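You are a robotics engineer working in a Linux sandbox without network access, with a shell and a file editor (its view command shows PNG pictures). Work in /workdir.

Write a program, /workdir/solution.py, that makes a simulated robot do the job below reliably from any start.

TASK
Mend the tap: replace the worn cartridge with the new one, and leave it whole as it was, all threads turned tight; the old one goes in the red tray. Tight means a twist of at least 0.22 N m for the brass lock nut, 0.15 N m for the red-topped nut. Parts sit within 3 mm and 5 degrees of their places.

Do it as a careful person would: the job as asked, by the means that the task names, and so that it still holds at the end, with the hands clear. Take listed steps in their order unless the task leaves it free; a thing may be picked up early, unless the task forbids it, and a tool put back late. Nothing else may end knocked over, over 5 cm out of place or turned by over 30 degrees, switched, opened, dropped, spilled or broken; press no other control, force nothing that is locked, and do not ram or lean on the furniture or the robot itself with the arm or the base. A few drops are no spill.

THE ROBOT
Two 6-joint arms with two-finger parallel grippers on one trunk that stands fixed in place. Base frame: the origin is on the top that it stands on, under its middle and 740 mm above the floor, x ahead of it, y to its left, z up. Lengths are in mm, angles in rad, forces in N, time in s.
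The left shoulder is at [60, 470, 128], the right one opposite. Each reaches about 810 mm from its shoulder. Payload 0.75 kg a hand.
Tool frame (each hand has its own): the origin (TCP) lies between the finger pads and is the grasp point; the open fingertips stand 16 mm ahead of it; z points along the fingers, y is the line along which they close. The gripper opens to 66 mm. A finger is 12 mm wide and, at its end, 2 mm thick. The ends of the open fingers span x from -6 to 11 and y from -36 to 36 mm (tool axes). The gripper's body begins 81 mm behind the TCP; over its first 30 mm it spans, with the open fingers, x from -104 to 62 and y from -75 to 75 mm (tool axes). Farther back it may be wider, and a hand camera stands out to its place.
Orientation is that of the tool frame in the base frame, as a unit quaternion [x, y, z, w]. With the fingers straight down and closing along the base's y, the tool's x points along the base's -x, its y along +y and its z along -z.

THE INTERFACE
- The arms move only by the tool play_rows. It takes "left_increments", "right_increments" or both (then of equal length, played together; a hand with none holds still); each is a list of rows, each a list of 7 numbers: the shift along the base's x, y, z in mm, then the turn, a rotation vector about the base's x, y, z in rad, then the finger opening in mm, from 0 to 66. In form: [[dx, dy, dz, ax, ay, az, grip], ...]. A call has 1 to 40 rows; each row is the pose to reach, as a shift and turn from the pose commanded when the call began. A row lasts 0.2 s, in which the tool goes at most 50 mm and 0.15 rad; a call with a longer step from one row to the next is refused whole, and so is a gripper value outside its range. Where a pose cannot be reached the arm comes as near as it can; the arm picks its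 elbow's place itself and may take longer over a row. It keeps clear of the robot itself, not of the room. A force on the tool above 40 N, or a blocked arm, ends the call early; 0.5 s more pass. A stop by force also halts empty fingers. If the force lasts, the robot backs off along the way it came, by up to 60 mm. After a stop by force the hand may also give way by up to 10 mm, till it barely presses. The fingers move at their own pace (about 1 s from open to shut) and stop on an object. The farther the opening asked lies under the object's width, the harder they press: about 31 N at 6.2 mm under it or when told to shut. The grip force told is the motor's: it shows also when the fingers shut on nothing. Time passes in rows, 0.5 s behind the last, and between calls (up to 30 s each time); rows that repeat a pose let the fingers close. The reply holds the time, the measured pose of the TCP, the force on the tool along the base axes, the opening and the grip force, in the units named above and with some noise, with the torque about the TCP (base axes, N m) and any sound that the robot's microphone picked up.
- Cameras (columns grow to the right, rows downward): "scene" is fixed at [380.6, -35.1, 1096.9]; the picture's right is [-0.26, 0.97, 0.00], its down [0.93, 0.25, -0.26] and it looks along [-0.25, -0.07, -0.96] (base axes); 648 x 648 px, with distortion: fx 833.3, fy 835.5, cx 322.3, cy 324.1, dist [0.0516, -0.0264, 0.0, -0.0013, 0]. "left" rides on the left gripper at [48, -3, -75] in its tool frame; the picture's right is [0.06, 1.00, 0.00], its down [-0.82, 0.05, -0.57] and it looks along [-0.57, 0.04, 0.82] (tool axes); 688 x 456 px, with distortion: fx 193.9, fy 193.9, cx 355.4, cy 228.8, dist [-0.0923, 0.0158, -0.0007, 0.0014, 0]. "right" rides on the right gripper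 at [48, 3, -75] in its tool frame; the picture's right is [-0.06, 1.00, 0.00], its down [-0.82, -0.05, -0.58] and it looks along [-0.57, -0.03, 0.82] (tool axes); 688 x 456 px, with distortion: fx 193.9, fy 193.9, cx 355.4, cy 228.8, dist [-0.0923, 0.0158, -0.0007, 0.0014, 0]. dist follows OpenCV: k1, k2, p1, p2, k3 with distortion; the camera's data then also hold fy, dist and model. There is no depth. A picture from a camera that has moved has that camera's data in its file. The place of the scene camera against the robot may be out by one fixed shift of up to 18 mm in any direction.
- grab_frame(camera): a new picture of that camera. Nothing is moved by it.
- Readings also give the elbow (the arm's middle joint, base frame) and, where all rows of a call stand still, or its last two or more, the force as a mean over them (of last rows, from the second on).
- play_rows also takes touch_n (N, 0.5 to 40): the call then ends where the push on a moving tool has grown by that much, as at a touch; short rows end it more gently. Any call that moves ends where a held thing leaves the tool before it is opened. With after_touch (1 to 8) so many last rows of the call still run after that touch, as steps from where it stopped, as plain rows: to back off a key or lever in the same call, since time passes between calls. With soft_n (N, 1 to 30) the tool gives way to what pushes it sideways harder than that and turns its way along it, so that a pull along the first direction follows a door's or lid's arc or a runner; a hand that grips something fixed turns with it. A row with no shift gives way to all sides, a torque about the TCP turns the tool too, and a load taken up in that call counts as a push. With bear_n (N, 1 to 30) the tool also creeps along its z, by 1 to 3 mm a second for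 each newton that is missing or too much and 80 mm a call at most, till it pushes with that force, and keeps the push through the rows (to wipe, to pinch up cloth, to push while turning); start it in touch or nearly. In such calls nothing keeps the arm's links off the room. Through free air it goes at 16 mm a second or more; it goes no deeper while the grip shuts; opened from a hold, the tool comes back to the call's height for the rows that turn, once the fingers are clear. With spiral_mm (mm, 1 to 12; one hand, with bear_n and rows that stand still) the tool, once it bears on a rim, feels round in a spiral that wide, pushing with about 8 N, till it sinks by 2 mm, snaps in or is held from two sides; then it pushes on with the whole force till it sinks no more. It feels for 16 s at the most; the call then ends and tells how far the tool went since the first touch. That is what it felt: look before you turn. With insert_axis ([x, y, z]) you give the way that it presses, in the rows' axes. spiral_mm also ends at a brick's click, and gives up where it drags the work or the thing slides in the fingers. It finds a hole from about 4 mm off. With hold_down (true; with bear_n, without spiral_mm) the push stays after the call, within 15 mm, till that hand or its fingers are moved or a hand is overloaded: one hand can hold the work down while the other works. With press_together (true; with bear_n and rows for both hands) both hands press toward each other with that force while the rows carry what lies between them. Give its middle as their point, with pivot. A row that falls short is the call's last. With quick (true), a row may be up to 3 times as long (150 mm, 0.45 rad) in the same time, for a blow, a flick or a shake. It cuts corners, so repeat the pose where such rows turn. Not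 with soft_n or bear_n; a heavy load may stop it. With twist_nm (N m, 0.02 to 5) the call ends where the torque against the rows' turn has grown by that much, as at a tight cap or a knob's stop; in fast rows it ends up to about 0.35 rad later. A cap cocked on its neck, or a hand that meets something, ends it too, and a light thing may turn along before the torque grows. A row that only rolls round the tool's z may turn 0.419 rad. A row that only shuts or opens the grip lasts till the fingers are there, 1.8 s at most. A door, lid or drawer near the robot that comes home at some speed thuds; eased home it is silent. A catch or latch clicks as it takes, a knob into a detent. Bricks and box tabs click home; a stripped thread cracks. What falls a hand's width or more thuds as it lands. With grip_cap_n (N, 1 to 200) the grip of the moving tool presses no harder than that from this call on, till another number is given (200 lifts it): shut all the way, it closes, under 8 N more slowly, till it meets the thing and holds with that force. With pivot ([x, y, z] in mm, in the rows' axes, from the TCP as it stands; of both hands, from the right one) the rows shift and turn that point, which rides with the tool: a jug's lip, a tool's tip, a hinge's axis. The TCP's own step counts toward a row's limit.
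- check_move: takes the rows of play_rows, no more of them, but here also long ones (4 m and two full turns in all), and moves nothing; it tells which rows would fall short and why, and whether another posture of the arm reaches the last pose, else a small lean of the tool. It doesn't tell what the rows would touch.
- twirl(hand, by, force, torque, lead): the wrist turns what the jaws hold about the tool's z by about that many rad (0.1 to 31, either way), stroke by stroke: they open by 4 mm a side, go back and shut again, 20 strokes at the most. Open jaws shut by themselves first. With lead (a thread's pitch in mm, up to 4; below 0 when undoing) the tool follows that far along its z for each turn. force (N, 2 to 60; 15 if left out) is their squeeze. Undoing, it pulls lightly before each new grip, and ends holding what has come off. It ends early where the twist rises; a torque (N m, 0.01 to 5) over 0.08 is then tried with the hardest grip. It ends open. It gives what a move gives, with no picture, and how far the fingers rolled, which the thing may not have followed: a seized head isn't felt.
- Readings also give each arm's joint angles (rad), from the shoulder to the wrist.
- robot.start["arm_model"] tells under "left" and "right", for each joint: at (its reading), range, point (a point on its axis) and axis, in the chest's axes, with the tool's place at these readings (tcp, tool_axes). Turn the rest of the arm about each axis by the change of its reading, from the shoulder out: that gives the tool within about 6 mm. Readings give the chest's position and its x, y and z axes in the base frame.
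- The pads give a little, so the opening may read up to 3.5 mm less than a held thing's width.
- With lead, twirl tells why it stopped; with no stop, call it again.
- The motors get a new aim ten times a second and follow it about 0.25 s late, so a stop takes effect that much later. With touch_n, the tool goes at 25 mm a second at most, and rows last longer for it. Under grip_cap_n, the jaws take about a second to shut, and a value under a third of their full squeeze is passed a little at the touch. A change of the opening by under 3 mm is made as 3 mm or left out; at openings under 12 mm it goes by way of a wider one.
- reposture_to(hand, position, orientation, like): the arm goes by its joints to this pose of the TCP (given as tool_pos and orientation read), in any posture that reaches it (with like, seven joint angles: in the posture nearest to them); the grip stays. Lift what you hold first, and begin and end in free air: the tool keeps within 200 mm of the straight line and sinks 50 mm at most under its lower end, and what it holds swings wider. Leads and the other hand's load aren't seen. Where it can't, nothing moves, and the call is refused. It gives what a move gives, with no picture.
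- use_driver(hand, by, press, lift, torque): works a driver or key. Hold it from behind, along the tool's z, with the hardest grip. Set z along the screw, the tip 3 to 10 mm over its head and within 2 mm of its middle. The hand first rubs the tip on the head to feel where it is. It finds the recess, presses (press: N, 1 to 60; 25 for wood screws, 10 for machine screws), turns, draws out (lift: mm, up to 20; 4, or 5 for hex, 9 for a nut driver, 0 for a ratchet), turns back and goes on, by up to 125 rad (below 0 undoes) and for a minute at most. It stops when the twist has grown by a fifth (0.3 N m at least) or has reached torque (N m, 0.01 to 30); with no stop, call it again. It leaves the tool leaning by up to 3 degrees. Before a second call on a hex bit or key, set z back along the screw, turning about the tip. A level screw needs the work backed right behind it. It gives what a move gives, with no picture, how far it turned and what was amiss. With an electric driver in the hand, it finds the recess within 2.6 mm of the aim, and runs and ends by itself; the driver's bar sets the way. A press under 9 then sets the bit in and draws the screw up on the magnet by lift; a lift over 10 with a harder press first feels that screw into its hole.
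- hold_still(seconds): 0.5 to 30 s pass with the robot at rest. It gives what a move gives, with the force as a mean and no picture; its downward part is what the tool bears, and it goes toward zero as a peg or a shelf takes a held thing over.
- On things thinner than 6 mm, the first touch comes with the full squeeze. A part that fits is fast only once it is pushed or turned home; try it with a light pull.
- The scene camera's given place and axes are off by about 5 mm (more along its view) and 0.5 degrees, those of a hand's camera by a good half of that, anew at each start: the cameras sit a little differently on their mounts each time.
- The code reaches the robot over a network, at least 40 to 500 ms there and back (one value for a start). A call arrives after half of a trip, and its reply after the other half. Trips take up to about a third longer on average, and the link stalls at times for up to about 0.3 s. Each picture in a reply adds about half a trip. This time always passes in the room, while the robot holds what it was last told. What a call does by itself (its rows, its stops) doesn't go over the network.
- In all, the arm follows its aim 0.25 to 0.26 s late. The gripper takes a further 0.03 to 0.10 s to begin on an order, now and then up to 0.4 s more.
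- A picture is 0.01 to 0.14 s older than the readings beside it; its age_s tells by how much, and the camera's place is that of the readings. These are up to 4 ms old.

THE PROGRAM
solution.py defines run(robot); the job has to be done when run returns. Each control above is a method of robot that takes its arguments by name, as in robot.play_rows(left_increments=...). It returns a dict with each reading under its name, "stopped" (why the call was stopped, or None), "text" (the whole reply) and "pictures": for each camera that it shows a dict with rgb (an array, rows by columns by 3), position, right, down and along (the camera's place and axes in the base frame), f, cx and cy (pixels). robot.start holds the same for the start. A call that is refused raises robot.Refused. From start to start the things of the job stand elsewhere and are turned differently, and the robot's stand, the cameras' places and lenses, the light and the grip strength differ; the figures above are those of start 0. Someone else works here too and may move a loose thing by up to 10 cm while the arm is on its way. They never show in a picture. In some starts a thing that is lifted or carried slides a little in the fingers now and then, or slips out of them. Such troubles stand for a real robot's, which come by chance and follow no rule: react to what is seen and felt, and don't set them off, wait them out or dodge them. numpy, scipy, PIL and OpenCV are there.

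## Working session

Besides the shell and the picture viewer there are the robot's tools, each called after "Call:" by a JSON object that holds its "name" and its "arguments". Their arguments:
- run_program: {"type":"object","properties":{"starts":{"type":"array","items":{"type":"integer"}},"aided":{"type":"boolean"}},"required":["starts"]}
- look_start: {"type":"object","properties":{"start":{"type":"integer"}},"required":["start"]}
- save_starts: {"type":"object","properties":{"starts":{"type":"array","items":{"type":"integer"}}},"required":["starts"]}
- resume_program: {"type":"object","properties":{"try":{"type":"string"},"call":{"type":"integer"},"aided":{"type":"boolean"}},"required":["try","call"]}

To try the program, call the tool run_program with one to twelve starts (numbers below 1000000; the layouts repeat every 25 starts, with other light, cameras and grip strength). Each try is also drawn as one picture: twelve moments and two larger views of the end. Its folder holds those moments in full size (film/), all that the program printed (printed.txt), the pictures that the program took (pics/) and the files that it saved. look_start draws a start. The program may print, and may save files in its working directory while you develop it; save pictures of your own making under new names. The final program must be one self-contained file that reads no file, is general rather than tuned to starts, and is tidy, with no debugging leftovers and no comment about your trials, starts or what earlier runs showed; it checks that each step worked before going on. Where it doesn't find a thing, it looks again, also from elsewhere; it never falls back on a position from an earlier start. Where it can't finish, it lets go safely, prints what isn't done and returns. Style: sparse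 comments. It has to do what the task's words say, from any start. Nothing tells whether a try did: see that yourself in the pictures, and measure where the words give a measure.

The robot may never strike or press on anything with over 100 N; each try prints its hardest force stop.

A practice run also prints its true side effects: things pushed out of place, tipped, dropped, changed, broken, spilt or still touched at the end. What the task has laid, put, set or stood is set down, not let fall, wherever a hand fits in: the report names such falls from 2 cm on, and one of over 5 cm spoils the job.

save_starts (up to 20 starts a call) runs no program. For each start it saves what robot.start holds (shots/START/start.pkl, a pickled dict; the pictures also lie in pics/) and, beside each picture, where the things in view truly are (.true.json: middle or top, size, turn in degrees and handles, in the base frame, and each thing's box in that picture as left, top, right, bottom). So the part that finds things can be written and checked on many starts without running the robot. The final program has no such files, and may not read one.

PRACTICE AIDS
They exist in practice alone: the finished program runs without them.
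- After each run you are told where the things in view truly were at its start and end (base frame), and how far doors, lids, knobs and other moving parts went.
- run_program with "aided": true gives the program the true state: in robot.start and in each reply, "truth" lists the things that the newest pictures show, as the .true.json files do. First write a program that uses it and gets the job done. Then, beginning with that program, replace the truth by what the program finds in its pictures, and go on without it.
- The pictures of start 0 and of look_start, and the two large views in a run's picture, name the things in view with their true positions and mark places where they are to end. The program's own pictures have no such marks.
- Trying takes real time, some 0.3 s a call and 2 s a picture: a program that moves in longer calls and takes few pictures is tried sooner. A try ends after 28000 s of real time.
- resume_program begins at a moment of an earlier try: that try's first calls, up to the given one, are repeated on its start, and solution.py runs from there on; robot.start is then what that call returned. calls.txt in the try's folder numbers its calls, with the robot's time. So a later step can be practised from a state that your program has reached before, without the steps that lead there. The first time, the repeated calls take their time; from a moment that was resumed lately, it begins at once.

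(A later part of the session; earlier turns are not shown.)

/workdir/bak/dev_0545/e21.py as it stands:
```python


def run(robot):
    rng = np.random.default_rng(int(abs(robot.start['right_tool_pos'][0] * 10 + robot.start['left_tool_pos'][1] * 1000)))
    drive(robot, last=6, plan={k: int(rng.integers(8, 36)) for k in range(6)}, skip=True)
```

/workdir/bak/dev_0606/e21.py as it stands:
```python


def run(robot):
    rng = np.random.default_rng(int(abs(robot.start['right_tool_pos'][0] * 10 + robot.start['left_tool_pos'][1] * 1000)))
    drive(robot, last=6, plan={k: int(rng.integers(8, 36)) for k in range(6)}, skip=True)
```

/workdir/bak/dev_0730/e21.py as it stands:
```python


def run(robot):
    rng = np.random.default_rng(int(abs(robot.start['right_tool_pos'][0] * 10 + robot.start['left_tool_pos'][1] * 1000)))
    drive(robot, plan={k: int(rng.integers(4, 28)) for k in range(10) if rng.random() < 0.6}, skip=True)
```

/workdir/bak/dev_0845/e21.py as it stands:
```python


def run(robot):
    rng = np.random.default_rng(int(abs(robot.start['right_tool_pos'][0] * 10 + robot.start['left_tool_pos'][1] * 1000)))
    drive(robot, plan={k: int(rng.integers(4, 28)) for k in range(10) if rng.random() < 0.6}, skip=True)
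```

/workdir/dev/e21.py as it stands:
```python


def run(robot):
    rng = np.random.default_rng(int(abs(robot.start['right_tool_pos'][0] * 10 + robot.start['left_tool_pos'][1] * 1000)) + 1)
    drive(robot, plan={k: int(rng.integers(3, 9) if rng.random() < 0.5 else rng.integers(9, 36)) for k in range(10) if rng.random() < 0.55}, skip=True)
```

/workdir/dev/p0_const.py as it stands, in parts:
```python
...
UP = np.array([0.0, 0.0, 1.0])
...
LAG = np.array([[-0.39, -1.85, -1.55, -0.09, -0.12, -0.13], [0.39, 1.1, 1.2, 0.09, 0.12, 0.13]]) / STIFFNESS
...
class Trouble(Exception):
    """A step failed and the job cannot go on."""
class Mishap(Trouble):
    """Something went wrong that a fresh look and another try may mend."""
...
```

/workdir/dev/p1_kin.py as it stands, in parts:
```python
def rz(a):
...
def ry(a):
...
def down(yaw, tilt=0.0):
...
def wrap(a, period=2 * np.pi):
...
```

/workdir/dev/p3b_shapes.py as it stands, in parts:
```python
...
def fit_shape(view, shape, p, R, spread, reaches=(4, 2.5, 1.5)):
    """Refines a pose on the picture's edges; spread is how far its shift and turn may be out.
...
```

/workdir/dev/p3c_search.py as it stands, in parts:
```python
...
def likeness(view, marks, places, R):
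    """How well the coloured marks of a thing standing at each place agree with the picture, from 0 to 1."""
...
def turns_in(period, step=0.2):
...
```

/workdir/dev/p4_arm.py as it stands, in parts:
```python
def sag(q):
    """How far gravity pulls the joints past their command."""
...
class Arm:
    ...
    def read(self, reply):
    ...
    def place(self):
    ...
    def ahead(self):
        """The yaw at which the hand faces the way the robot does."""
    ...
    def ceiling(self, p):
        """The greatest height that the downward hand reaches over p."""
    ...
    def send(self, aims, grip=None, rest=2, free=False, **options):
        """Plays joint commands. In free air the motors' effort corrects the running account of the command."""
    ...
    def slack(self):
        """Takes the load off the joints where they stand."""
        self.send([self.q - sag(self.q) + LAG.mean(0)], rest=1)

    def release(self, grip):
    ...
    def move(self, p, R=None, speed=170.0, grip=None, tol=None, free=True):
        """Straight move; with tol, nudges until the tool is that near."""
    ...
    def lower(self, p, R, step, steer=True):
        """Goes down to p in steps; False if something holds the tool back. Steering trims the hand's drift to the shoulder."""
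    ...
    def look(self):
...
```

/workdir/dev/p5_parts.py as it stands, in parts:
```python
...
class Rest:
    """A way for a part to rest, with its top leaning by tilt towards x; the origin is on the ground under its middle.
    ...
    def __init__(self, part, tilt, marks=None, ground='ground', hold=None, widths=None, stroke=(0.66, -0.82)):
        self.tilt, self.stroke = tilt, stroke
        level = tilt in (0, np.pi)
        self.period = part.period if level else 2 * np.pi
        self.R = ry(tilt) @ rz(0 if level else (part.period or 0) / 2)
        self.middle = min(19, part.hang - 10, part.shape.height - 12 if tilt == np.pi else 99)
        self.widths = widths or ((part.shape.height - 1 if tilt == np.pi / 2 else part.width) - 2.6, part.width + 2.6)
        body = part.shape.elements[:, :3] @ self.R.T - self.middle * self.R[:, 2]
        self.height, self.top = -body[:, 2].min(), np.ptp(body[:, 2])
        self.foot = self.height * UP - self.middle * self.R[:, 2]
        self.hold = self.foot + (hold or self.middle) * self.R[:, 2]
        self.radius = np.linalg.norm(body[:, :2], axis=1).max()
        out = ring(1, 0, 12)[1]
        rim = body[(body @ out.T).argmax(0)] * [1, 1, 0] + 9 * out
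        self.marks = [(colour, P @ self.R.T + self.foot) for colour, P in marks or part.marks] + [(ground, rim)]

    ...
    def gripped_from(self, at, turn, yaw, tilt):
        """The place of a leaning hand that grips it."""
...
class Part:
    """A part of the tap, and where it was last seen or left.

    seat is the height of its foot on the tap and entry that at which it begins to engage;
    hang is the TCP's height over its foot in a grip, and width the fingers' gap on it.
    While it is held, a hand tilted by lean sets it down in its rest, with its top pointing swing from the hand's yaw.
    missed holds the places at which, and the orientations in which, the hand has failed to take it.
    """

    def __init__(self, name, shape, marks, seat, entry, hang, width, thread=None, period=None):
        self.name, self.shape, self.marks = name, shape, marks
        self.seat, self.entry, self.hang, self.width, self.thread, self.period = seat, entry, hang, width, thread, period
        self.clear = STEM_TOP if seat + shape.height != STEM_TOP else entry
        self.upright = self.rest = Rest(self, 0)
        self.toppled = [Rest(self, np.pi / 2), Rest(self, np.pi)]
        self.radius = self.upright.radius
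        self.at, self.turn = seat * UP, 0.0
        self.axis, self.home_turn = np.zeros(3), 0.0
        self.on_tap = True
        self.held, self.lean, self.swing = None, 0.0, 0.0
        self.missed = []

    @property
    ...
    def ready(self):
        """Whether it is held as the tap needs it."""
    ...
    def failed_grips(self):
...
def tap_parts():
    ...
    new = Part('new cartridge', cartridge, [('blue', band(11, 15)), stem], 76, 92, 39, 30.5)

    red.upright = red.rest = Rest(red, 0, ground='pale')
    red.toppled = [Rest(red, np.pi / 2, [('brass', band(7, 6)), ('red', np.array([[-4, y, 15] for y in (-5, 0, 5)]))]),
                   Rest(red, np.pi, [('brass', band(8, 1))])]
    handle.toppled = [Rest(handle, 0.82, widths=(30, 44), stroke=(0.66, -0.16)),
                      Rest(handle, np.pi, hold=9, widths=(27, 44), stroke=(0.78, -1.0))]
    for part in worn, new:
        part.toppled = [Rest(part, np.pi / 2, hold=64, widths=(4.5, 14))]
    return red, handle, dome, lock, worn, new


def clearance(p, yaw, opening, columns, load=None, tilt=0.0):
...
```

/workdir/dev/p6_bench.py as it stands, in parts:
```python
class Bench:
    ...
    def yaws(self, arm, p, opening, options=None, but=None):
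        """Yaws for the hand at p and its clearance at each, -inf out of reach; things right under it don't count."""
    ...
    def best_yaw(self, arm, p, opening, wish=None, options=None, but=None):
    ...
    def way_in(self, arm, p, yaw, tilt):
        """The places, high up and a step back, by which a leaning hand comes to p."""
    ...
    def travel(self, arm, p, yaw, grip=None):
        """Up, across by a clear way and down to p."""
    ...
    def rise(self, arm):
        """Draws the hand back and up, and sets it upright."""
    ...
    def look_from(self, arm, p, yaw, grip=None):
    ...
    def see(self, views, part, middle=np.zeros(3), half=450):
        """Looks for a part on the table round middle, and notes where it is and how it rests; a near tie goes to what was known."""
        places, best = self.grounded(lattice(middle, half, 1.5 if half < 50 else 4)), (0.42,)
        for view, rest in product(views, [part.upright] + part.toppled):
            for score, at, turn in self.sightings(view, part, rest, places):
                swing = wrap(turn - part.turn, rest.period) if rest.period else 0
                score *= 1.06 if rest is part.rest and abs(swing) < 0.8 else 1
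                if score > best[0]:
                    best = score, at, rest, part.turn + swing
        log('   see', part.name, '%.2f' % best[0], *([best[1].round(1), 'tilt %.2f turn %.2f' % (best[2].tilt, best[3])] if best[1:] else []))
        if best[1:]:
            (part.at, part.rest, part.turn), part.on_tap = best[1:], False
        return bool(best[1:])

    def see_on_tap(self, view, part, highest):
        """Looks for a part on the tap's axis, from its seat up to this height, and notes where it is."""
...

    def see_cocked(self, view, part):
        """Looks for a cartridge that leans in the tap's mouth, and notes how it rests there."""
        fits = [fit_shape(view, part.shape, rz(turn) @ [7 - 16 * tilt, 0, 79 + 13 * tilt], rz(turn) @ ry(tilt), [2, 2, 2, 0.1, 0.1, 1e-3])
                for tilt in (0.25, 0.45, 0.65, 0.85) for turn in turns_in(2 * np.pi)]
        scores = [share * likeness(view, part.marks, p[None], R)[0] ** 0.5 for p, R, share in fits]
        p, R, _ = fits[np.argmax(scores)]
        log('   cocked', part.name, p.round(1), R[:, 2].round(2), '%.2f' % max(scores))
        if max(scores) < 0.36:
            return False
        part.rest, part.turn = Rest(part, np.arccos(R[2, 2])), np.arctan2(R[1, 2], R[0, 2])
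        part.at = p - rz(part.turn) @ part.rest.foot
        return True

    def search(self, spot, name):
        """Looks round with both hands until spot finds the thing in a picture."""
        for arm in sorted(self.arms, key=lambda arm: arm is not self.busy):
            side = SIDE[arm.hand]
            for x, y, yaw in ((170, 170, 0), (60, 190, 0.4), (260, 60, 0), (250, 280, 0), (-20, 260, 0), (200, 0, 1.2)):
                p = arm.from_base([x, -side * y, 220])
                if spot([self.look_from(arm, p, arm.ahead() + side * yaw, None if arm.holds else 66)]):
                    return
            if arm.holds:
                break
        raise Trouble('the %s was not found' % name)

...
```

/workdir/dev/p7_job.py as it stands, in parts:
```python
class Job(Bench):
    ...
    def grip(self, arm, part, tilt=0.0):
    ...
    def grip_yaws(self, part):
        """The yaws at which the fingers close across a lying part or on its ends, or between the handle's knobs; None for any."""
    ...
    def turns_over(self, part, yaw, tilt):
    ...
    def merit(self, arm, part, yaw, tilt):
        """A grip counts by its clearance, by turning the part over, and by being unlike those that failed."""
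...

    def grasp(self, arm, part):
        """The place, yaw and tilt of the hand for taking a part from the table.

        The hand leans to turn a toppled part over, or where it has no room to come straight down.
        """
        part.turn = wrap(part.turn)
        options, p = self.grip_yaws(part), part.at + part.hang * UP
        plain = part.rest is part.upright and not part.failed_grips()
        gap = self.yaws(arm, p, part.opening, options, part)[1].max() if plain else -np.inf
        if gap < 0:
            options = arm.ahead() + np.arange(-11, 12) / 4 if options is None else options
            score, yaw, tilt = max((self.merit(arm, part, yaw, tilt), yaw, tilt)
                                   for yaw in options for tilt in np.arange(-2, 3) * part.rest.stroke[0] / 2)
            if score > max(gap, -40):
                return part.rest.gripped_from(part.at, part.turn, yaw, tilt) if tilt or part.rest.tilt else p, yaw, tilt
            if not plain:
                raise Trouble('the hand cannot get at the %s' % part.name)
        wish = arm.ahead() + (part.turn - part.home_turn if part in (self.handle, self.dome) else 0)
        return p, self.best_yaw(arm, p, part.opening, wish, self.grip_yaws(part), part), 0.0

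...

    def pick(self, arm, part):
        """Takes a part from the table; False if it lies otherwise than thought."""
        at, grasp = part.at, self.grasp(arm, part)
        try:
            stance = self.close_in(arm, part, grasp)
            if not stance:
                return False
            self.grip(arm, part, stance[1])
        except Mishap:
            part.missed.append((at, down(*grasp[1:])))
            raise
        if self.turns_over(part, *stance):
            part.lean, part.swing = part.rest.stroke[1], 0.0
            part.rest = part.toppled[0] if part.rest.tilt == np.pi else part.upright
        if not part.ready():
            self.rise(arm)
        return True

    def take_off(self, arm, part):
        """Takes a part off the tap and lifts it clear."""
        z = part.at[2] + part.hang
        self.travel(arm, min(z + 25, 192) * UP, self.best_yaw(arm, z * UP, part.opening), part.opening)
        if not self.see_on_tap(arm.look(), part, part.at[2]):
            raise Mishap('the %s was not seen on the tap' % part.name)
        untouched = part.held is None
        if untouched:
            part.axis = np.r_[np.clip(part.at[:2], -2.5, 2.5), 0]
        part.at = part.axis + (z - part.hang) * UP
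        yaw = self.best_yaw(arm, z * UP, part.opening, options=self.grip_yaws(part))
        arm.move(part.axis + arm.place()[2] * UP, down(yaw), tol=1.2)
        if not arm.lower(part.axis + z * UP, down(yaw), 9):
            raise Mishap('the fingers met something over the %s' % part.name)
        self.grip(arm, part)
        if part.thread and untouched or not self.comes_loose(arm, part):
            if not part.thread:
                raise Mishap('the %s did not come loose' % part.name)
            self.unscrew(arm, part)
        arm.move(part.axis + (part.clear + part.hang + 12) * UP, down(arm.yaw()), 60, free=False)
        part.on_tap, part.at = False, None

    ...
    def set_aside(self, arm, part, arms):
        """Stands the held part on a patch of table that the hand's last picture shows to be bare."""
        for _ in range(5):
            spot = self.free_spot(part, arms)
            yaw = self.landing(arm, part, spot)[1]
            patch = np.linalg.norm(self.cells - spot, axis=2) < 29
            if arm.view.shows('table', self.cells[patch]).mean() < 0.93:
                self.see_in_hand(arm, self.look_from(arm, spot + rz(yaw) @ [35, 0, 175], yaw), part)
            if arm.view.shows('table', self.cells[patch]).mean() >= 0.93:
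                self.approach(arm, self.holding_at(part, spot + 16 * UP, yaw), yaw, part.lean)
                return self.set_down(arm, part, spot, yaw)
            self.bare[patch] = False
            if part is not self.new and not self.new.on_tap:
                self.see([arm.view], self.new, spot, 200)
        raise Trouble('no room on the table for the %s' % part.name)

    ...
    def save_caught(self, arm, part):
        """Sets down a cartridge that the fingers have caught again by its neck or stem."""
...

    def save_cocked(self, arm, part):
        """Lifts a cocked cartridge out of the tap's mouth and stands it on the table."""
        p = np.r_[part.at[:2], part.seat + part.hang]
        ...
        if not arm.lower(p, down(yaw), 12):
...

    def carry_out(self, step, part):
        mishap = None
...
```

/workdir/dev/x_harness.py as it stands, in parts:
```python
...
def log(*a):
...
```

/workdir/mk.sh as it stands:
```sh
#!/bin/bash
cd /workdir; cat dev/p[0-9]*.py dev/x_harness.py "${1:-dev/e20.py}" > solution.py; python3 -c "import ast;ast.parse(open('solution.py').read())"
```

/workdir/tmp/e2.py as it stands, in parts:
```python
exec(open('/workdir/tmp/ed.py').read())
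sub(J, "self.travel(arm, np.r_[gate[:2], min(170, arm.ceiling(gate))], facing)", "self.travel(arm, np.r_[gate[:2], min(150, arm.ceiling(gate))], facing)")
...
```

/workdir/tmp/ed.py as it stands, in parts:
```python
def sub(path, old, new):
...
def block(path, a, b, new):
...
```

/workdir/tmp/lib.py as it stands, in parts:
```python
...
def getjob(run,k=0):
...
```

View /workdir/tmp/a.png

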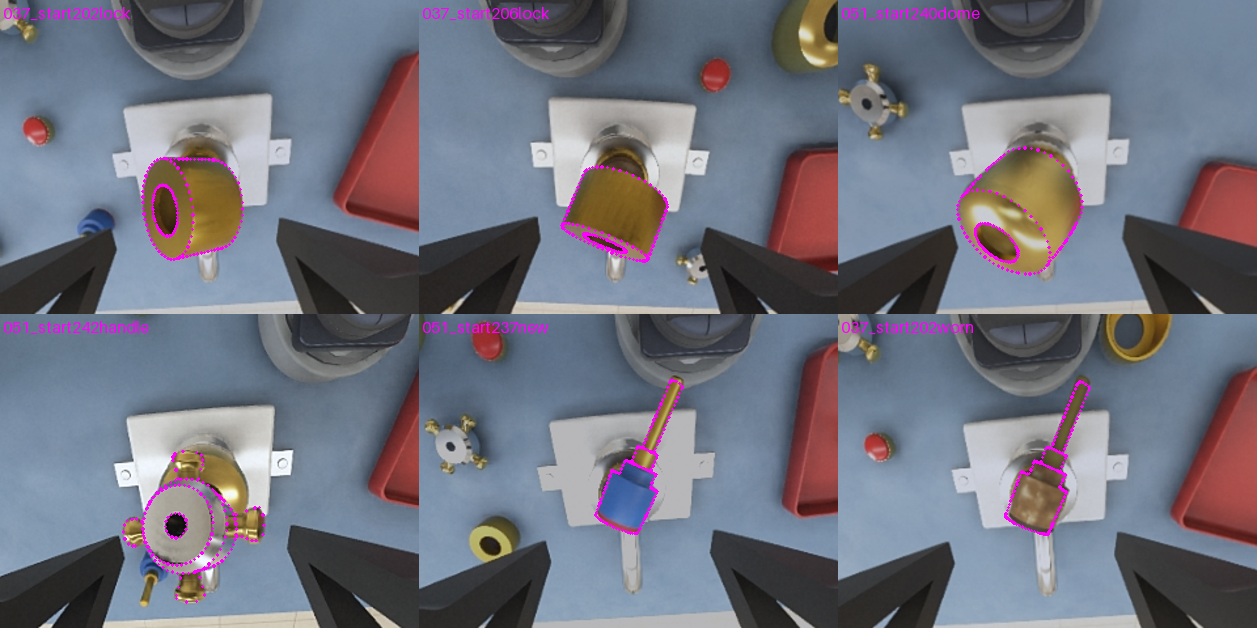

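```bash
cd /workdir; cp -r dev bak/dev_1000; cat > tmp/fix1.py <<'E'
exec(open('/workdir/tmp/ed.py').read())
sub(A,"""        self.send([self.q - sag(self.q) + LAG.mean(0)], rest=1)
""","""        goal = self.q - sag(self.q) + LAG.mean(0)
        self.send(list(np.linspace(self.aim, goal, int(abs(goal - self.aim).max() / 0.05) + 2)[1:]), rest=1)
""")
sub(P,"""((part.shape.height - 1 if tilt == np.pi / 2 else part.width) - 2.6, part.width + 2.6)""",
 """(part.shape.height - 8 if tilt == np.pi / 2 else part.width - 2.6, part.width + 2.6)""")
sub(P,"""    missed holds the places at which, and the orientations in which, the hand has failed to take it.
""","""    missed holds the places at which, and the orientations in which, the hand has failed to take it.
    perches are the ways it can catch askew on the tap: its foot's offset and height, and its tilt.
""")
sub(P,"""        self.missed = []
""","""        self.missed, self.perches = [], []
""")
sub(P,"""        part.toppled = [Rest(part, np.pi / 2, hold=64, widths=(4.5, 14))]
""","""        part.toppled = [Rest(part, np.pi / 2, hold=64, widths=(4.5, 14))]
        part.perches = [(7 - 16 * tilt, 79 + 13 * tilt, tilt) for tilt in (0.25, 0.45, 0.65, 0.85)] + [(-15.5, 104, 1.64)]
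    handle.perches, dome.perches, lock.perches = [(0, 160.5, 0.62)], [(1, 124, 0.57)], [(-7, 135.5, 0.93)]
""")
block(B,"    def see_cocked(","    def search(",'''    def see_perched(self, view, part):
        """Looks for a part that has caught askew on the tap, and notes how it rests there."""
        spread, best = [2, 2, 2, 0.1, 0.1, 0.1 if part.period else 1e-3], (0.36 if part in (self.worn, self.new) else 0.5,)
        for (out, z, tilt), turn, spin in product(part.perches, turns_in(2 * np.pi), turns_in(part.period, 0.4)):
            p, R, share = fit_shape(view, part.shape, rz(turn) @ [out, 0, z], rz(turn) @ ry(tilt) @ rz(spin), spread)
            best = max(best, (share * likeness(view, part.marks, p[None], R)[0] ** 0.5, p, R[:, 2]), key=lambda found: found[0])
        log('   perched', part.name, *[np.round(b, 2) for b in best])
        if best[1:]:
            p, axis = best[1:]
            part.rest, part.turn = Rest(part, np.arccos(axis[2])), np.arctan2(axis[1], axis[0])
            part.at = p - rz(part.turn) @ part.rest.foot
        return bool(best[1:])

''')
sub(B,"""                score *= 1.06 if rest is part.rest and abs(swing) < 0.8 else 1
""","""                score *= np.interp(abs(swing), [0.8, 2.4], [1.06, 0.85]) if rest is part.rest else 1
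""")
sub(J,"rz(yaw) @ [35, 0, 175]","rz(yaw) @ [55, 0, 175]")
sub(J,"""        if not self.see_on_tap(arm.look(), part, part.at[2]):
            raise Mishap('the %s was not seen on the tap' % part.name)
        untouched = part.held is None
        if untouched:
""","""        untouched = part.held is None
        if self.see_on_tap(arm.look(), part, part.at[2]) and untouched:
""")
block(J,"    def save_cocked(","    def carry_out(",'''    def save_perched(self, arm, part):
        """Lifts a part that has caught askew off the tap and sets it on the table."""
        yaw = self.best_yaw(arm, part.at + part.hang * UP, part.opening, options=part.turn + np.pi * np.arange(-2, 3))
        p = part.rest.gripped_from(part.at, part.turn, yaw, 0) + 2 * UP
        arm.move(np.r_[p[:2], min(max(p[2] + 40, 190), arm.ceiling(p))], down(yaw), grip=66, tol=1.2)
        if not arm.lower(p, down(yaw), 12):
            raise Mishap('the fingers met something over the %s' % part.name)
        self.grip(arm, part)
        if part.rest.tilt > 1.3:
            part.rest = part.toppled[0]
        else:
            part.lean, part.rest = np.clip(-part.rest.tilt * np.cos(part.swing), -0.82, 0.66), part.upright
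        part.at = None
        self.rise(arm)
        self.set_aside(arm, part, [arm])

    def recover(self, part, why):
        """Lets go after a mishap and finds the part again."""
        arm = self.busy
        if isinstance(why, Slipped) and part in (self.worn, self.new) and self.save_caught(arm, part):
            return
        if arm.holds and not part.on_tap:
            self.rise(arm)
            arm.look()
            return self.set_aside(arm, part, [arm])
        arm.release(part.opening)
        self.rise(arm)
        near, height = arm.place() * [1, 1, 0], 212 if part is self.handle else 195
        part.on_tap, part.at, part.rest = False, None, part.upright
        views = [self.look_from(arm, height * UP, arm.ahead(), 66)] if arm.ceiling(0 * UP) > height else []
        if views and self.see_on_tap(views[0], part, part.seat + 8):
            return
        if views and self.see_perched(views[0], part):
            return self.save_perched(arm, part)
        if not self.see(views + [self.look_from(arm, near + 200 * UP, arm.ahead(), 66)], part):
            self.search(lambda views: self.see(views, part), part.name)

''')
block(J,"    def grasp(","    def pick(",'''    def grip_place(self, part, yaw, tilt):
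        if tilt or part.rest.tilt:
            return part.rest.gripped_from(part.at, part.turn, yaw, tilt)
        return part.at + part.hang * UP

    def grasp(self, arm, part):
        """The yaw and tilt of the hand for taking a part from the table.

        The hand leans to turn a toppled part over, or where it has no room to come straight down.
        """
        part.turn = wrap(part.turn)
        options, p = self.grip_yaws(part), part.at + part.hang * UP
        plain = part.rest is part.upright and not part.failed_grips()
        gap = self.yaws(arm, p, part.opening, options, part)[1].max() if plain else -np.inf
        if gap < 0:
            options = arm.ahead() + np.arange(-11, 12) / 4 if options is None else options
            score, yaw, tilt = max((self.merit(arm, part, yaw, tilt), yaw, tilt)
                                   for yaw in options for tilt in np.arange(-2, 3) * part.rest.stroke[0] / 2)
            if score > max(gap, -30):
                return yaw, tilt
            if gap < -30:
                raise Trouble('the hand cannot get at the %s' % part.name)
        wish = arm.ahead() + (part.turn - part.home_turn if part in (self.handle, self.dome) else 0)
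        return self.best_yaw(arm, p, part.opening, wish, self.grip_yaws(part), part), 0.0

    def close_in(self, arm, part, yaw, tilt):
        """Brings the open fingers round a part and returns their yaw; None if a close look calls for another grasp."""
        p, rest, turn = self.grip_place(part, yaw, tilt), part.rest, part.turn
        if tilt:
            high, back = self.way_in(arm, p, yaw, tilt)
            self.travel(arm, high, yaw, part.opening)
            arm.move(high, down(yaw, tilt))
            arm.move(back, down(yaw, tilt), 120)
        else:
            self.travel(arm, np.r_[p[:2], 122], yaw, part.opening)
        view = [arm.look()]
        if not (self.see(view, part, part.at, 20) or self.see(view, part, part.at, 150)):
            raise Mishap('the %s is not where it was' % part.name)
        yaw += part.turn - turn
        expected, p = p, self.grip_place(part, yaw, tilt)
        if part.rest is not rest or abs(part.turn - turn) > 0.2 or np.linalg.norm(p - expected) > 8:
            if tilt:
                self.rise(arm)
            return None
        arm.move(np.r_[p[:2], max(part.at[2] + part.rest.top + 24, p[2] + 16)], down(yaw, tilt), tol=1.2, grip=part.opening)
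        if not arm.lower(p, down(yaw, tilt), 7 if part.rest.tilt else 18):
            if not part.rest.tilt or arm.place()[2] - p[2] > 5 + part.rest.height / 2:
                raise Mishap('the fingers met something over the %s' % part.name)
            arm.slack()
        return yaw

''')
block(J,"    def pick(","    def take_off(",'''    def pick(self, arm, part):
        """Takes a part from the table; False if it lies otherwise than thought."""
        at, (planned, tilt) = part.at, self.grasp(arm, part)
        try:
            yaw = self.close_in(arm, part, planned, tilt)
            if yaw is None:
                return False
            self.grip(arm, part, tilt)
        except Mishap:
            part.missed.append((at, down(planned, tilt)))
            raise
        if self.turns_over(part, yaw, tilt):
            part.lean, part.swing = part.rest.stroke[1], 0.0
            part.rest = part.toppled[0] if part.rest.tilt == np.pi else part.upright
        if not part.ready():
            self.rise(arm)
        return True

''')
E
python3 tmp/fix1.py; cat tmp/ed.py; grep -h "   see " runs/049_*/log.txt | head -20
```

```text
def sub(path, old, new):
    s=open(path).read(); assert s.count(old)==1,(path,old,s.count(old)); open(path,'w').write(s.replace(old,new))
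def block(path, a, b, new):
    s=open(path).read(); i=s.index(a); j=s.index(b,i) if b else len(s); open(path,'w').write(s[:i]+new+s[j:])
B,J,A,P,H='dev/p6_bench.py','dev/p7_job.py','dev/p4_arm.py','dev/p5_parts.py','dev/x_harness.py'
   see new cartridge 0.96 [   1.3 -249.1   -0.1] tilt 0.00 turn 0.00
   see red-topped nut 0.81 [-101.9 -108.8   -0.1] tilt 0.00 turn -0.01
   see cross handle 0.77 [  -0.4 -160.4    0. ] tilt 0.00 turn 1.78
   see dome cover 0.82 [-181.7  -81.    -0.2] tilt 0.00 turn -0.00
   see lock nut 0.82 [-100.9 -187.7   -0.2] tilt 0.00 turn 0.79
   see worn cartridge 0.87 [ -6.3 173.3   4. ] tilt 0.00 turn -0.00
   see new cartridge 0.69 [   2.7 -248.4    0.1] tilt 0.00 turn 0.00
   see lock nut 0.74 [-100.9 -187.8   -0.2] tilt 0.00 turn 0.79
   see lock nut 0.75 [-150.6 -273.6   -0.1] tilt 0.00 turn 0.79
   see lock nut 0.77 [-150.  -273.9   -0.2] tilt 0.00 turn 0.79
   see dome cover 0.81 [-181.7  -81.    -0.2] tilt 0.00 turn -0.00
   see cross handle 0.69 [  -0.6 -160.5    0. ] tilt 0.00 turn 1.78
   see red-topped nut 0.78 [-102.  -109.    -0.1] tilt 0.00 turn -0.01
   see new cartridge 0.95 [  30.9 -301.3   -0.1] tilt 0.00 turn 0.00
   see red-topped nut 0.81 [ -42.5 -150.2   -0.1] tilt 0.00 turn -0.01
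   see cross handle 0.79 [-131.2 -140.3   -0.1] tilt 0.00 turn 0.68
   see dome cover 0.81 [  39.6 -150.8    0.1] tilt 0.00 turn -0.00
   see lock nut 0.81 [ -21.9 -230.    -0.2] tilt 0.00 turn -1.41
   see worn cartridge 0.80 [ 58.  219.5   4. ] tilt 0.00 turn -0.00
   see new cartridge 0.84 [  32.5 -300.9    0.1] tilt 0.00 turn 0.00
```

```bash
cd /workdir; python3 - <<'E'
exec(open('/workdir/tmp/ed.py').read())
sub(J,"np.linalg.norm(p - expected) > 8","np.linalg.norm(p - expected) > 7")
E
cat > tmp/t4.py <<'E'
exec(open('/workdir/tmp/lib.py').read())
import builtins
out=[]
def log(*a): out.append(' '.join(str(x) for x in a))
job=getjob('051_start237',0)
half=int(sys.argv[1])
runs=sorted(os.path.basename(d) for d in glob.glob('/workdir/runs/051_*')+glob.glob('/workdir/runs/037_*')+glob.glob('/workdir/runs/049_*')+glob.glob('/workdir/runs/036_*')+glob.glob('/workdir/runs/031_*'))
for run in runs[half::2]:
    if not os.path.exists(f'/workdir/runs/{run}/views.pkl'): continue
    cnt={}
    for v in views(run,lambda d:'look_from<recover' in d['label'] and np.linalg.norm(d['pose'][0][:2])<56 and d['pose'][0][2]<276):
        part=[p for p in job.parts if p.name in v.label][0]
        if part is job.red: continue
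        cnt[v.label]=cnt.get(v.label,0)+1
        if cnt[v.label]>2: continue
        part.rest=part.upright; part.axis=np.zeros(3)
        out.clear()
        on=job.see_on_tap(v,part,part.seat+8)
        if on: continue
        best=(0,)
        for (o, z, tilt), turn, spin in product(part.perches, turns_in(2 * np.pi), turns_in(part.period, 0.4)):
            p, R, share = fit_shape(v, part.shape, rz(turn) @ [o, 0, z], rz(turn) @ ry(tilt) @ rz(spin), [2, 2, 2, 0.1, 0.1, 0.1 if part.period else 1e-3])
            best = max(best, (share * likeness(v, part.marks, p[None], R)[0] ** 0.5, p, R[:, 2]), key=lambda found: found[0])
        t=[t for t in v.truth or [] if part.name.split()[-2 if 'cartr' in part.name else 0][:4] in t['name'] and 'centre' in t]
        if best[0]>0.25: print(run,v.call,v.label[:22],'%.2f'%best[0],'tilt %.0f'%np.degrees(np.arccos(best[2][2])),'truth',[(x['centre'],x['tilt']) for x in t],flush=True)
E
(python3 tmp/t4.py 0 > tmp/o0.txt 2>&1 &) ; python3 tmp/t4.py 1 > tmp/o1.txt 2>&1; sleep 20; cat tmp/o0.txt tmp/o1.txt | sort -k6 | cut -c1-150
```

```text
         ~~~~~~~~~~~~~~~~~~~~~~~~~~~~~~~~~~~~~~~~~~~^^^
Traceback (most recent call last):
  File "/workdir/tmp/t4.py", line 12, in <module>
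    part=[p for p in job.parts if p.name in v.label][0]
031_start10 324 scrap worn cartridge l 0.25 tilt 17 truth [([164.0, 34.0, 44.0], 0)]
037_start210 474 scrap worn cartridge l 0.25 tilt 29 truth [([79.0, 133.0, 16.0], 90)]
037_start210 488 scrap worn cartridge l 0.26 tilt 17 truth [([79.0, 134.0, 16.0], 90)]
031_start4 344 scrap worn cartridge l 0.27 tilt 15 truth [([-67.0, 69.0, 16.0], 90)]
031_start9 346 scrap worn cartridge l 0.27 tilt 30 truth [([141.0, 84.0, 46.0], 16)]
031_start15 353 scrap worn cartridge l 0.27 tilt 35 truth [([201.0, 220.0, 48.0], 0)]
051_start244 290 scrap worn cartridge l 0.46 tilt 54 truth [([87.0, 104.0, 110.0], 76)]
031_start14 282 scrap worn cartridge l 0.76 tilt 50 truth [([90.0, -8.0, 118.0], 50)]
051_start244 271 scrap worn cartridge l 0.77 tilt 51 truth [([90.0, 108.0, 118.0], 52)]
031_start14 345 fit new cartridge look 0.26 tilt 48 truth [([246.0, 160.0, 16.0], 90)]
031_start11 348 fit new cartridge look 0.39 tilt 27 truth [([102.0, 4.0, 126.0], 22)]
051_start237 321 fit new cartridge look 0.83 tilt 99 truth [([90.0, -37.0, 102.0], 93)]
051_start237 318 fit new cartridge look 0.85 tilt 99 truth [([90.0, -37.0, 102.0], 93)]
037_start206 226 strip lock nut look_fr 0.62 tilt 53 truth [([119.0, 48.0, 144.0], 53)]
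037_start206 229 strip lock nut look_fr 0.84 tilt 53 truth [([119.0, 48.0, 144.0], 53)]
IndexError: list index out of range
```

```bash
cd /workdir; sed -i "s/        part=\[p for p in job.parts if p.name in v.label\]\[0\]/        part=([p for p in job.parts if p.name in v.label]+[job.red])[0]/" tmp/t4.py; sed -i "s/if best\[0\]>0.25/if best[0]>0.2/" tmp/t4.py; cat tmp/o1.txt | tail -2 | cut -c1-100; python3 tmp/t4.py 0 > tmp/o0.txt 2>&1 & cd /workdir; python3 tmp/t4.py 1 > tmp/o1.txt 2>&1; wait; cat tmp/o0.txt tmp/o1.txt | grep -v cartr | sort -k6 | cut -c1-150;  cat tmp/o0.txt tmp/o1.txt | grep cartr | grep -v " 0.2. tilt" | cut -c1-150
```

```text
051_start244 271 scrap worn cartridge l 0.77 tilt 51 truth [([90.0, 108.0, 118.0], 52)]
051_start244 290 scrap worn cartridge l 0.46 tilt 54 truth [([87.0, 104.0, 110.0], 76)]
051_start242 126 strip cross handle loo 0.58 tilt 35 truth [([109.0, -104.0, 171.0], 35)]
051_start242 129 strip cross handle loo 0.61 tilt 35 truth [([109.0, -104.0, 171.0], 35)]
051_start240 152 strip dome cover look_ 0.89 tilt 33 truth [([121.0, -11.0, 141.0], 32)]
037_start206 226 strip lock nut look_fr 0.62 tilt 53 truth [([119.0, 48.0, 144.0], 53)]
037_start202 243 strip lock nut look_fr 0.77 tilt 52 truth [([114.0, -5.0, 144.0], 53)]
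037_start206 229 strip lock nut look_fr 0.84 tilt 53 truth [([119.0, 48.0, 144.0], 53)]
037_start202 240 strip lock nut look_fr 0.86 tilt 53 truth [([114.0, -5.0, 144.0], 53)]
031_start11 348 fit new cartridge look 0.39 tilt 27 truth [([102.0, 4.0, 126.0], 22)]
031_start14 282 scrap worn cartridge l 0.76 tilt 50 truth [([90.0, -8.0, 118.0], 50)]
037_start207 357 fit new cartridge look 0.67 tilt 44 truth [([133.0, -78.0, 114.0], 62)]
037_start219 566 fit new cartridge look 0.78 tilt 57 truth [([141.0, 89.0, 114.0], 64)]
051_start237 318 fit new cartridge look 0.85 tilt 99 truth [([90.0, -37.0, 102.0], 93)]
051_start237 321 fit new cartridge look 0.83 tilt 99 truth [([90.0, -37.0, 102.0], 93)]
051_start244 271 scrap worn cartridge l 0.77 tilt 51 truth [([90.0, 108.0, 118.0], 52)]
051_start244 290 scrap worn cartridge l 0.46 tilt 54 truth [([87.0, 104.0, 110.0], 76)]
```

```bash
cd /workdir; python3 - <<'E'
exec(open('/workdir/tmp/ed.py').read())
sub(B,"(0.36 if part in (self.worn, self.new) else 0.5,)","(0.36,)")
sub(P,"for tilt in (0.25, 0.45, 0.65, 0.85)]","for tilt in np.linspace(0.25, 1.3, 6)]")
E
grep -n "injected slip" runs/037_start202/log.txt runs/037_start206/log.txt | cut -c1-130; cat > tmp/cases.txt <<'E'
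051_start240 146 slipped
051_start242 120 slipped
051_start237 311 slipped
051_start249 329 slipped
051_start246 425 slipped
051_start239 595 slipped
051_start247 650 slipped
E
head -3 runs/051_start240/calls.txt; ls runs/051_start240
```

```text
runs/037_start202/log.txt:189:#89 t=161 r move<travel<approach         p=[ -3.6 -18.6 193.7] tilt=[0.1 0. ] yaw=1.50 open=0.0 gf=2
runs/037_start202/log.txt:300:#158 t=261 r move<travel<approach         p=[  30.2 -200.8  206. ] tilt=[0.3 0.3] yaw=0.59 open=0.0 
runs/037_start202/log.txt:391:#234 t=379 r move<travel<approach         p=[  4.6 -41.2 203.1] tilt=[0.1 0.1] yaw=0.68 open=0.0 gf=
runs/037_start202/log.txt:1466:#644 t=984 r move<travel<put_on           p=[-129.1 -141.2  212.1] tilt=[-0.1 -0.1] yaw=-0.11 open=
runs/037_start202/log.txt:1611:#687 t=1047 r move<travel<put_on           p=[  1.2   0.1 208.5] tilt=[0.1 0.1] yaw=-0.01 open=0.0 
runs/037_start206/log.txt:192:#88 t=173 l move<travel<approach         p=[-94.1 102.6 197.2] tilt=[ 0.  -0.5] yaw=0.08 open=0.0 gf
runs/037_start206/log.txt:289:#135 t=250 l move<travel<look_from        p=[-37.   71.5 204.1] tilt=[-0.  -0.3] yaw=-0.06 open=0.0 
runs/037_start206/log.txt:400:#220 t=399 l move<travel<look_from        p=[ 39.5 -24.3 204.1] tilt=[ 0.1 -0.1] yaw=0.81 open=0.0 g
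runs/037_start206/log.txt:591:#318 t=575 r move<travel<put_on           p=[ -0.2  -4.4 156.4] tilt=[0.2 0.2] yaw=-0.00 open=0.0 gf
runs/037_start206/log.txt:1459:#542 t=988 l move<travel<put_on           p=[  0.9   0.5 204.4] tilt=[0.  0.2] yaw=-0.01 open=0.0 g
1 4.0 s play_rows
2 7.9 s play_rows
3 8.4 s grab_frame
calls.txt
film
film.png
log.txt
pics
printed.txt
s0.pkl
s1.pkl
s10.pkl
s2.pkl
s3.pkl
s4.pkl
s5.pkl
s6.pkl
s7.pkl
s8.pkl
s9.pkl
solution.py
views.pkl
```

```bash
cd /workdir; echo "037_start202 234 slipped
037_start206 220 slipped" >> tmp/cases.txt; ./mk.sh dev/e24.py
```

```text
(no output)
```

Call:
{"name": "resume_program", "arguments": {"try": "051_start240", "call": 146, "aided": true}}

```text
start 240: the program ran to its end; ended at 392 s after 35 calls; force stops 0; side effects: none; picture: runs/052_start240/film.png
truly, at the start (base frame, mm): new cartridge middle [46.0, -225.0, 44.0], turned 126.0 degrees; cross handle middle [115.0, 0.0, 138.0], turned 90.0 degrees; gold dome cover middle [115.0, 0.0, 99.0], turned 90.0 degrees; red-topped nut top [-135.0, 0.0, 0.0], turned 90.0 degrees; scrap tray top [204.0, 223.0, 4.0], turned 80.0 degrees; red tray middle [204.0, 223.0, 15.0], turned 80.0 degrees
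truly, at the end (base frame, mm): new cartridge middle [45.0, -225.0, 44.0], turned 125.0 degrees; cross handle middle [56.0, -140.0, 14.0], turned 72.0 degrees; brass lock nut middle [115.0, 0.0, 95.0], turned 90.0 degrees; gold dome cover middle [155.0, -147.0, 20.0], turned -76.0 degrees; red-topped nut top [-135.0, 0.0, 0.0], turned 90.0 degrees; worn cartridge middle [115.0, 0.0, 120.0], turned 90.0 degrees; scrap tray top [204.0, 223.0, 4.0], turned 80.0 degrees; red tray middle [204.0, 223.0, 15.0], turned 80.0 degrees
CASE 051_start240 146 2 right 0.0
lost
2 strip dome cover       from call 147  t=391 real=46 at=[  40.3 -147.2   -0. ] axis=[0. 0.]
end at call 181
```

Call:
{"name": "resume_program", "arguments": {"try": "051_start242", "call": 120, "aided": true}}

```text
start 242: the program ran to its end; ended at 249 s after 32 calls; force stops 0; side effects: none; picture: runs/053_start242/film.png
truly, at the start (base frame, mm): new cartridge middle [213.0, -162.0, 44.0], turned 76.0 degrees; cross handle middle [115.0, -100.0, 138.0], turned 90.0 degrees; gold dome cover middle [115.0, -100.0, 99.0], turned 90.0 degrees; worn cartridge middle [115.0, -100.0, 120.0], turned 90.0 degrees; scrap tray top [92.0, 149.0, 4.0], turned 78.0 degrees
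truly, at the end (base frame, mm): new cartridge middle [213.0, -162.0, 44.0], turned 76.0 degrees; cross handle middle [15.0, -216.0, 14.0], turned 2.0 degrees; brass lock nut middle [115.0, -100.0, 95.0], turned 90.0 degrees; gold dome cover middle [115.0, -100.0, 99.0], turned 90.0 degrees; worn cartridge middle [115.0, -100.0, 120.0], turned 90.0 degrees; scrap tray top [92.0, 149.0, 4.0], turned 78.0 degrees; tap leaflet middle [-249.0, -226.0, 133.0], turned 78.0 degrees; red tray middle [92.0, 149.0, 15.0], turned 78.0 degrees
CASE 051_start242 120 1 right 0.0
lost
1 strip cross handle     from call 121  t=249 real=54 at=[-100.1 -115.    -0. ] axis=[0. 0.]
end at call 152
```

Call:
{"name": "resume_program", "arguments": {"try": "037_start206", "call": 220, "aided": true}}

```text
start 206: the program ran to its end; ended at 461 s after 36 calls; force stops 0; side effects: none; picture: runs/054_start206/film.png
truly, at the start (base frame, mm): new cartridge middle [247.0, -120.0, 44.0], turned -100.0 degrees; cross handle middle [115.0, 50.0, 138.0], turned 90.0 degrees; gold dome cover middle [115.0, 50.0, 99.0], turned 90.0 degrees; red-topped nut top [-135.0, 50.0, 0.0], turned 90.0 degrees; scrap tray top [154.0, 295.0, 4.0], turned 98.0 degrees; red tray middle [154.0, 295.0, 15.0], turned 98.0 degrees
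truly, at the end (base frame, mm): new cartridge middle [247.0, -120.0, 44.0], turned -100.0 degrees; cross handle middle [225.0, 150.0, 14.0], turned 82.0 degrees; brass lock nut middle [-68.0, 245.0, 15.0], turned -28.0 degrees; gold dome cover middle [4.0, 199.0, 20.0], turned 87.0 degrees; red-topped nut top [-135.0, 50.0, 0.0], turned 90.0 degrees; worn cartridge middle [115.0, 50.0, 120.0], turned 90.0 degrees; scrap tray top [154.0, 295.0, 4.0], turned 98.0 degrees; red tray middle [154.0, 295.0, 15.0], turned 98.0 degrees; tap leaflet middle [-221.0, -12.0, 133.0], turned 76.0 degrees
CASE 037_start206 220 3 left 0.0
lost
3 strip lock nut         from call 221  t=460 real=38 at=[-181.9  196.1   -0.1] axis=[0. 0.]
end at call 256
```

Call:
{"name": "resume_program", "arguments": {"try": "051_start237", "call": 311, "aided": true}}

```text
start 237: the program ran to its end; ended at 784 s after 93 calls; force stops 0; side effects: none; picture: runs/055_start237/film.png
truly, at the start (base frame, mm): new cartridge middle [188.0, -115.0, 44.0], turned 123.0 degrees; cross handle middle [115.0, -50.0, 138.0], turned 90.0 degrees; gold dome cover middle [115.0, -50.0, 99.0], turned 90.0 degrees; red-topped nut top [-135.0, -50.0, 0.0], turned 90.0 degrees; scrap tray top [91.0, 180.0, 4.0], turned 95.0 degrees; red tray middle [91.0, 180.0, 15.0], turned 95.0 degrees
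truly, at the end (base frame, mm): new cartridge middle [115.0, -51.0, 120.0], turned 154.0 degrees; cross handle middle [73.0, -203.0, 14.0], turned 135.0 degrees; brass lock nut middle [172.0, -200.0, 15.0], turned -105.0 degrees; gold dome cover middle [-26.0, -231.0, 20.0], turned 107.0 degrees; red-topped nut top [-135.0, -50.0, 0.0], turned 90.0 degrees; worn cartridge middle [91.0, 181.0, 48.0], turned 49.0 degrees; scrap tray top [91.0, 180.0, 4.0], turned 95.0 degrees; red tray middle [91.0, 180.0, 15.0], turned 95.0 degrees; tap leaflet middle [-241.0, 45.0, 133.0], turned 99.0 degrees
CASE 051_start237 311 5 right 0.0
lost
5 fit new cartridge      from call 312  t=783 real=113 at=[ 0.1 -0.6 76.2] axis=[0. 0.]
end at call 404
```

```bash
cd /workdir; ./mk.sh dev/e21.py
```

```text
(no output)
```

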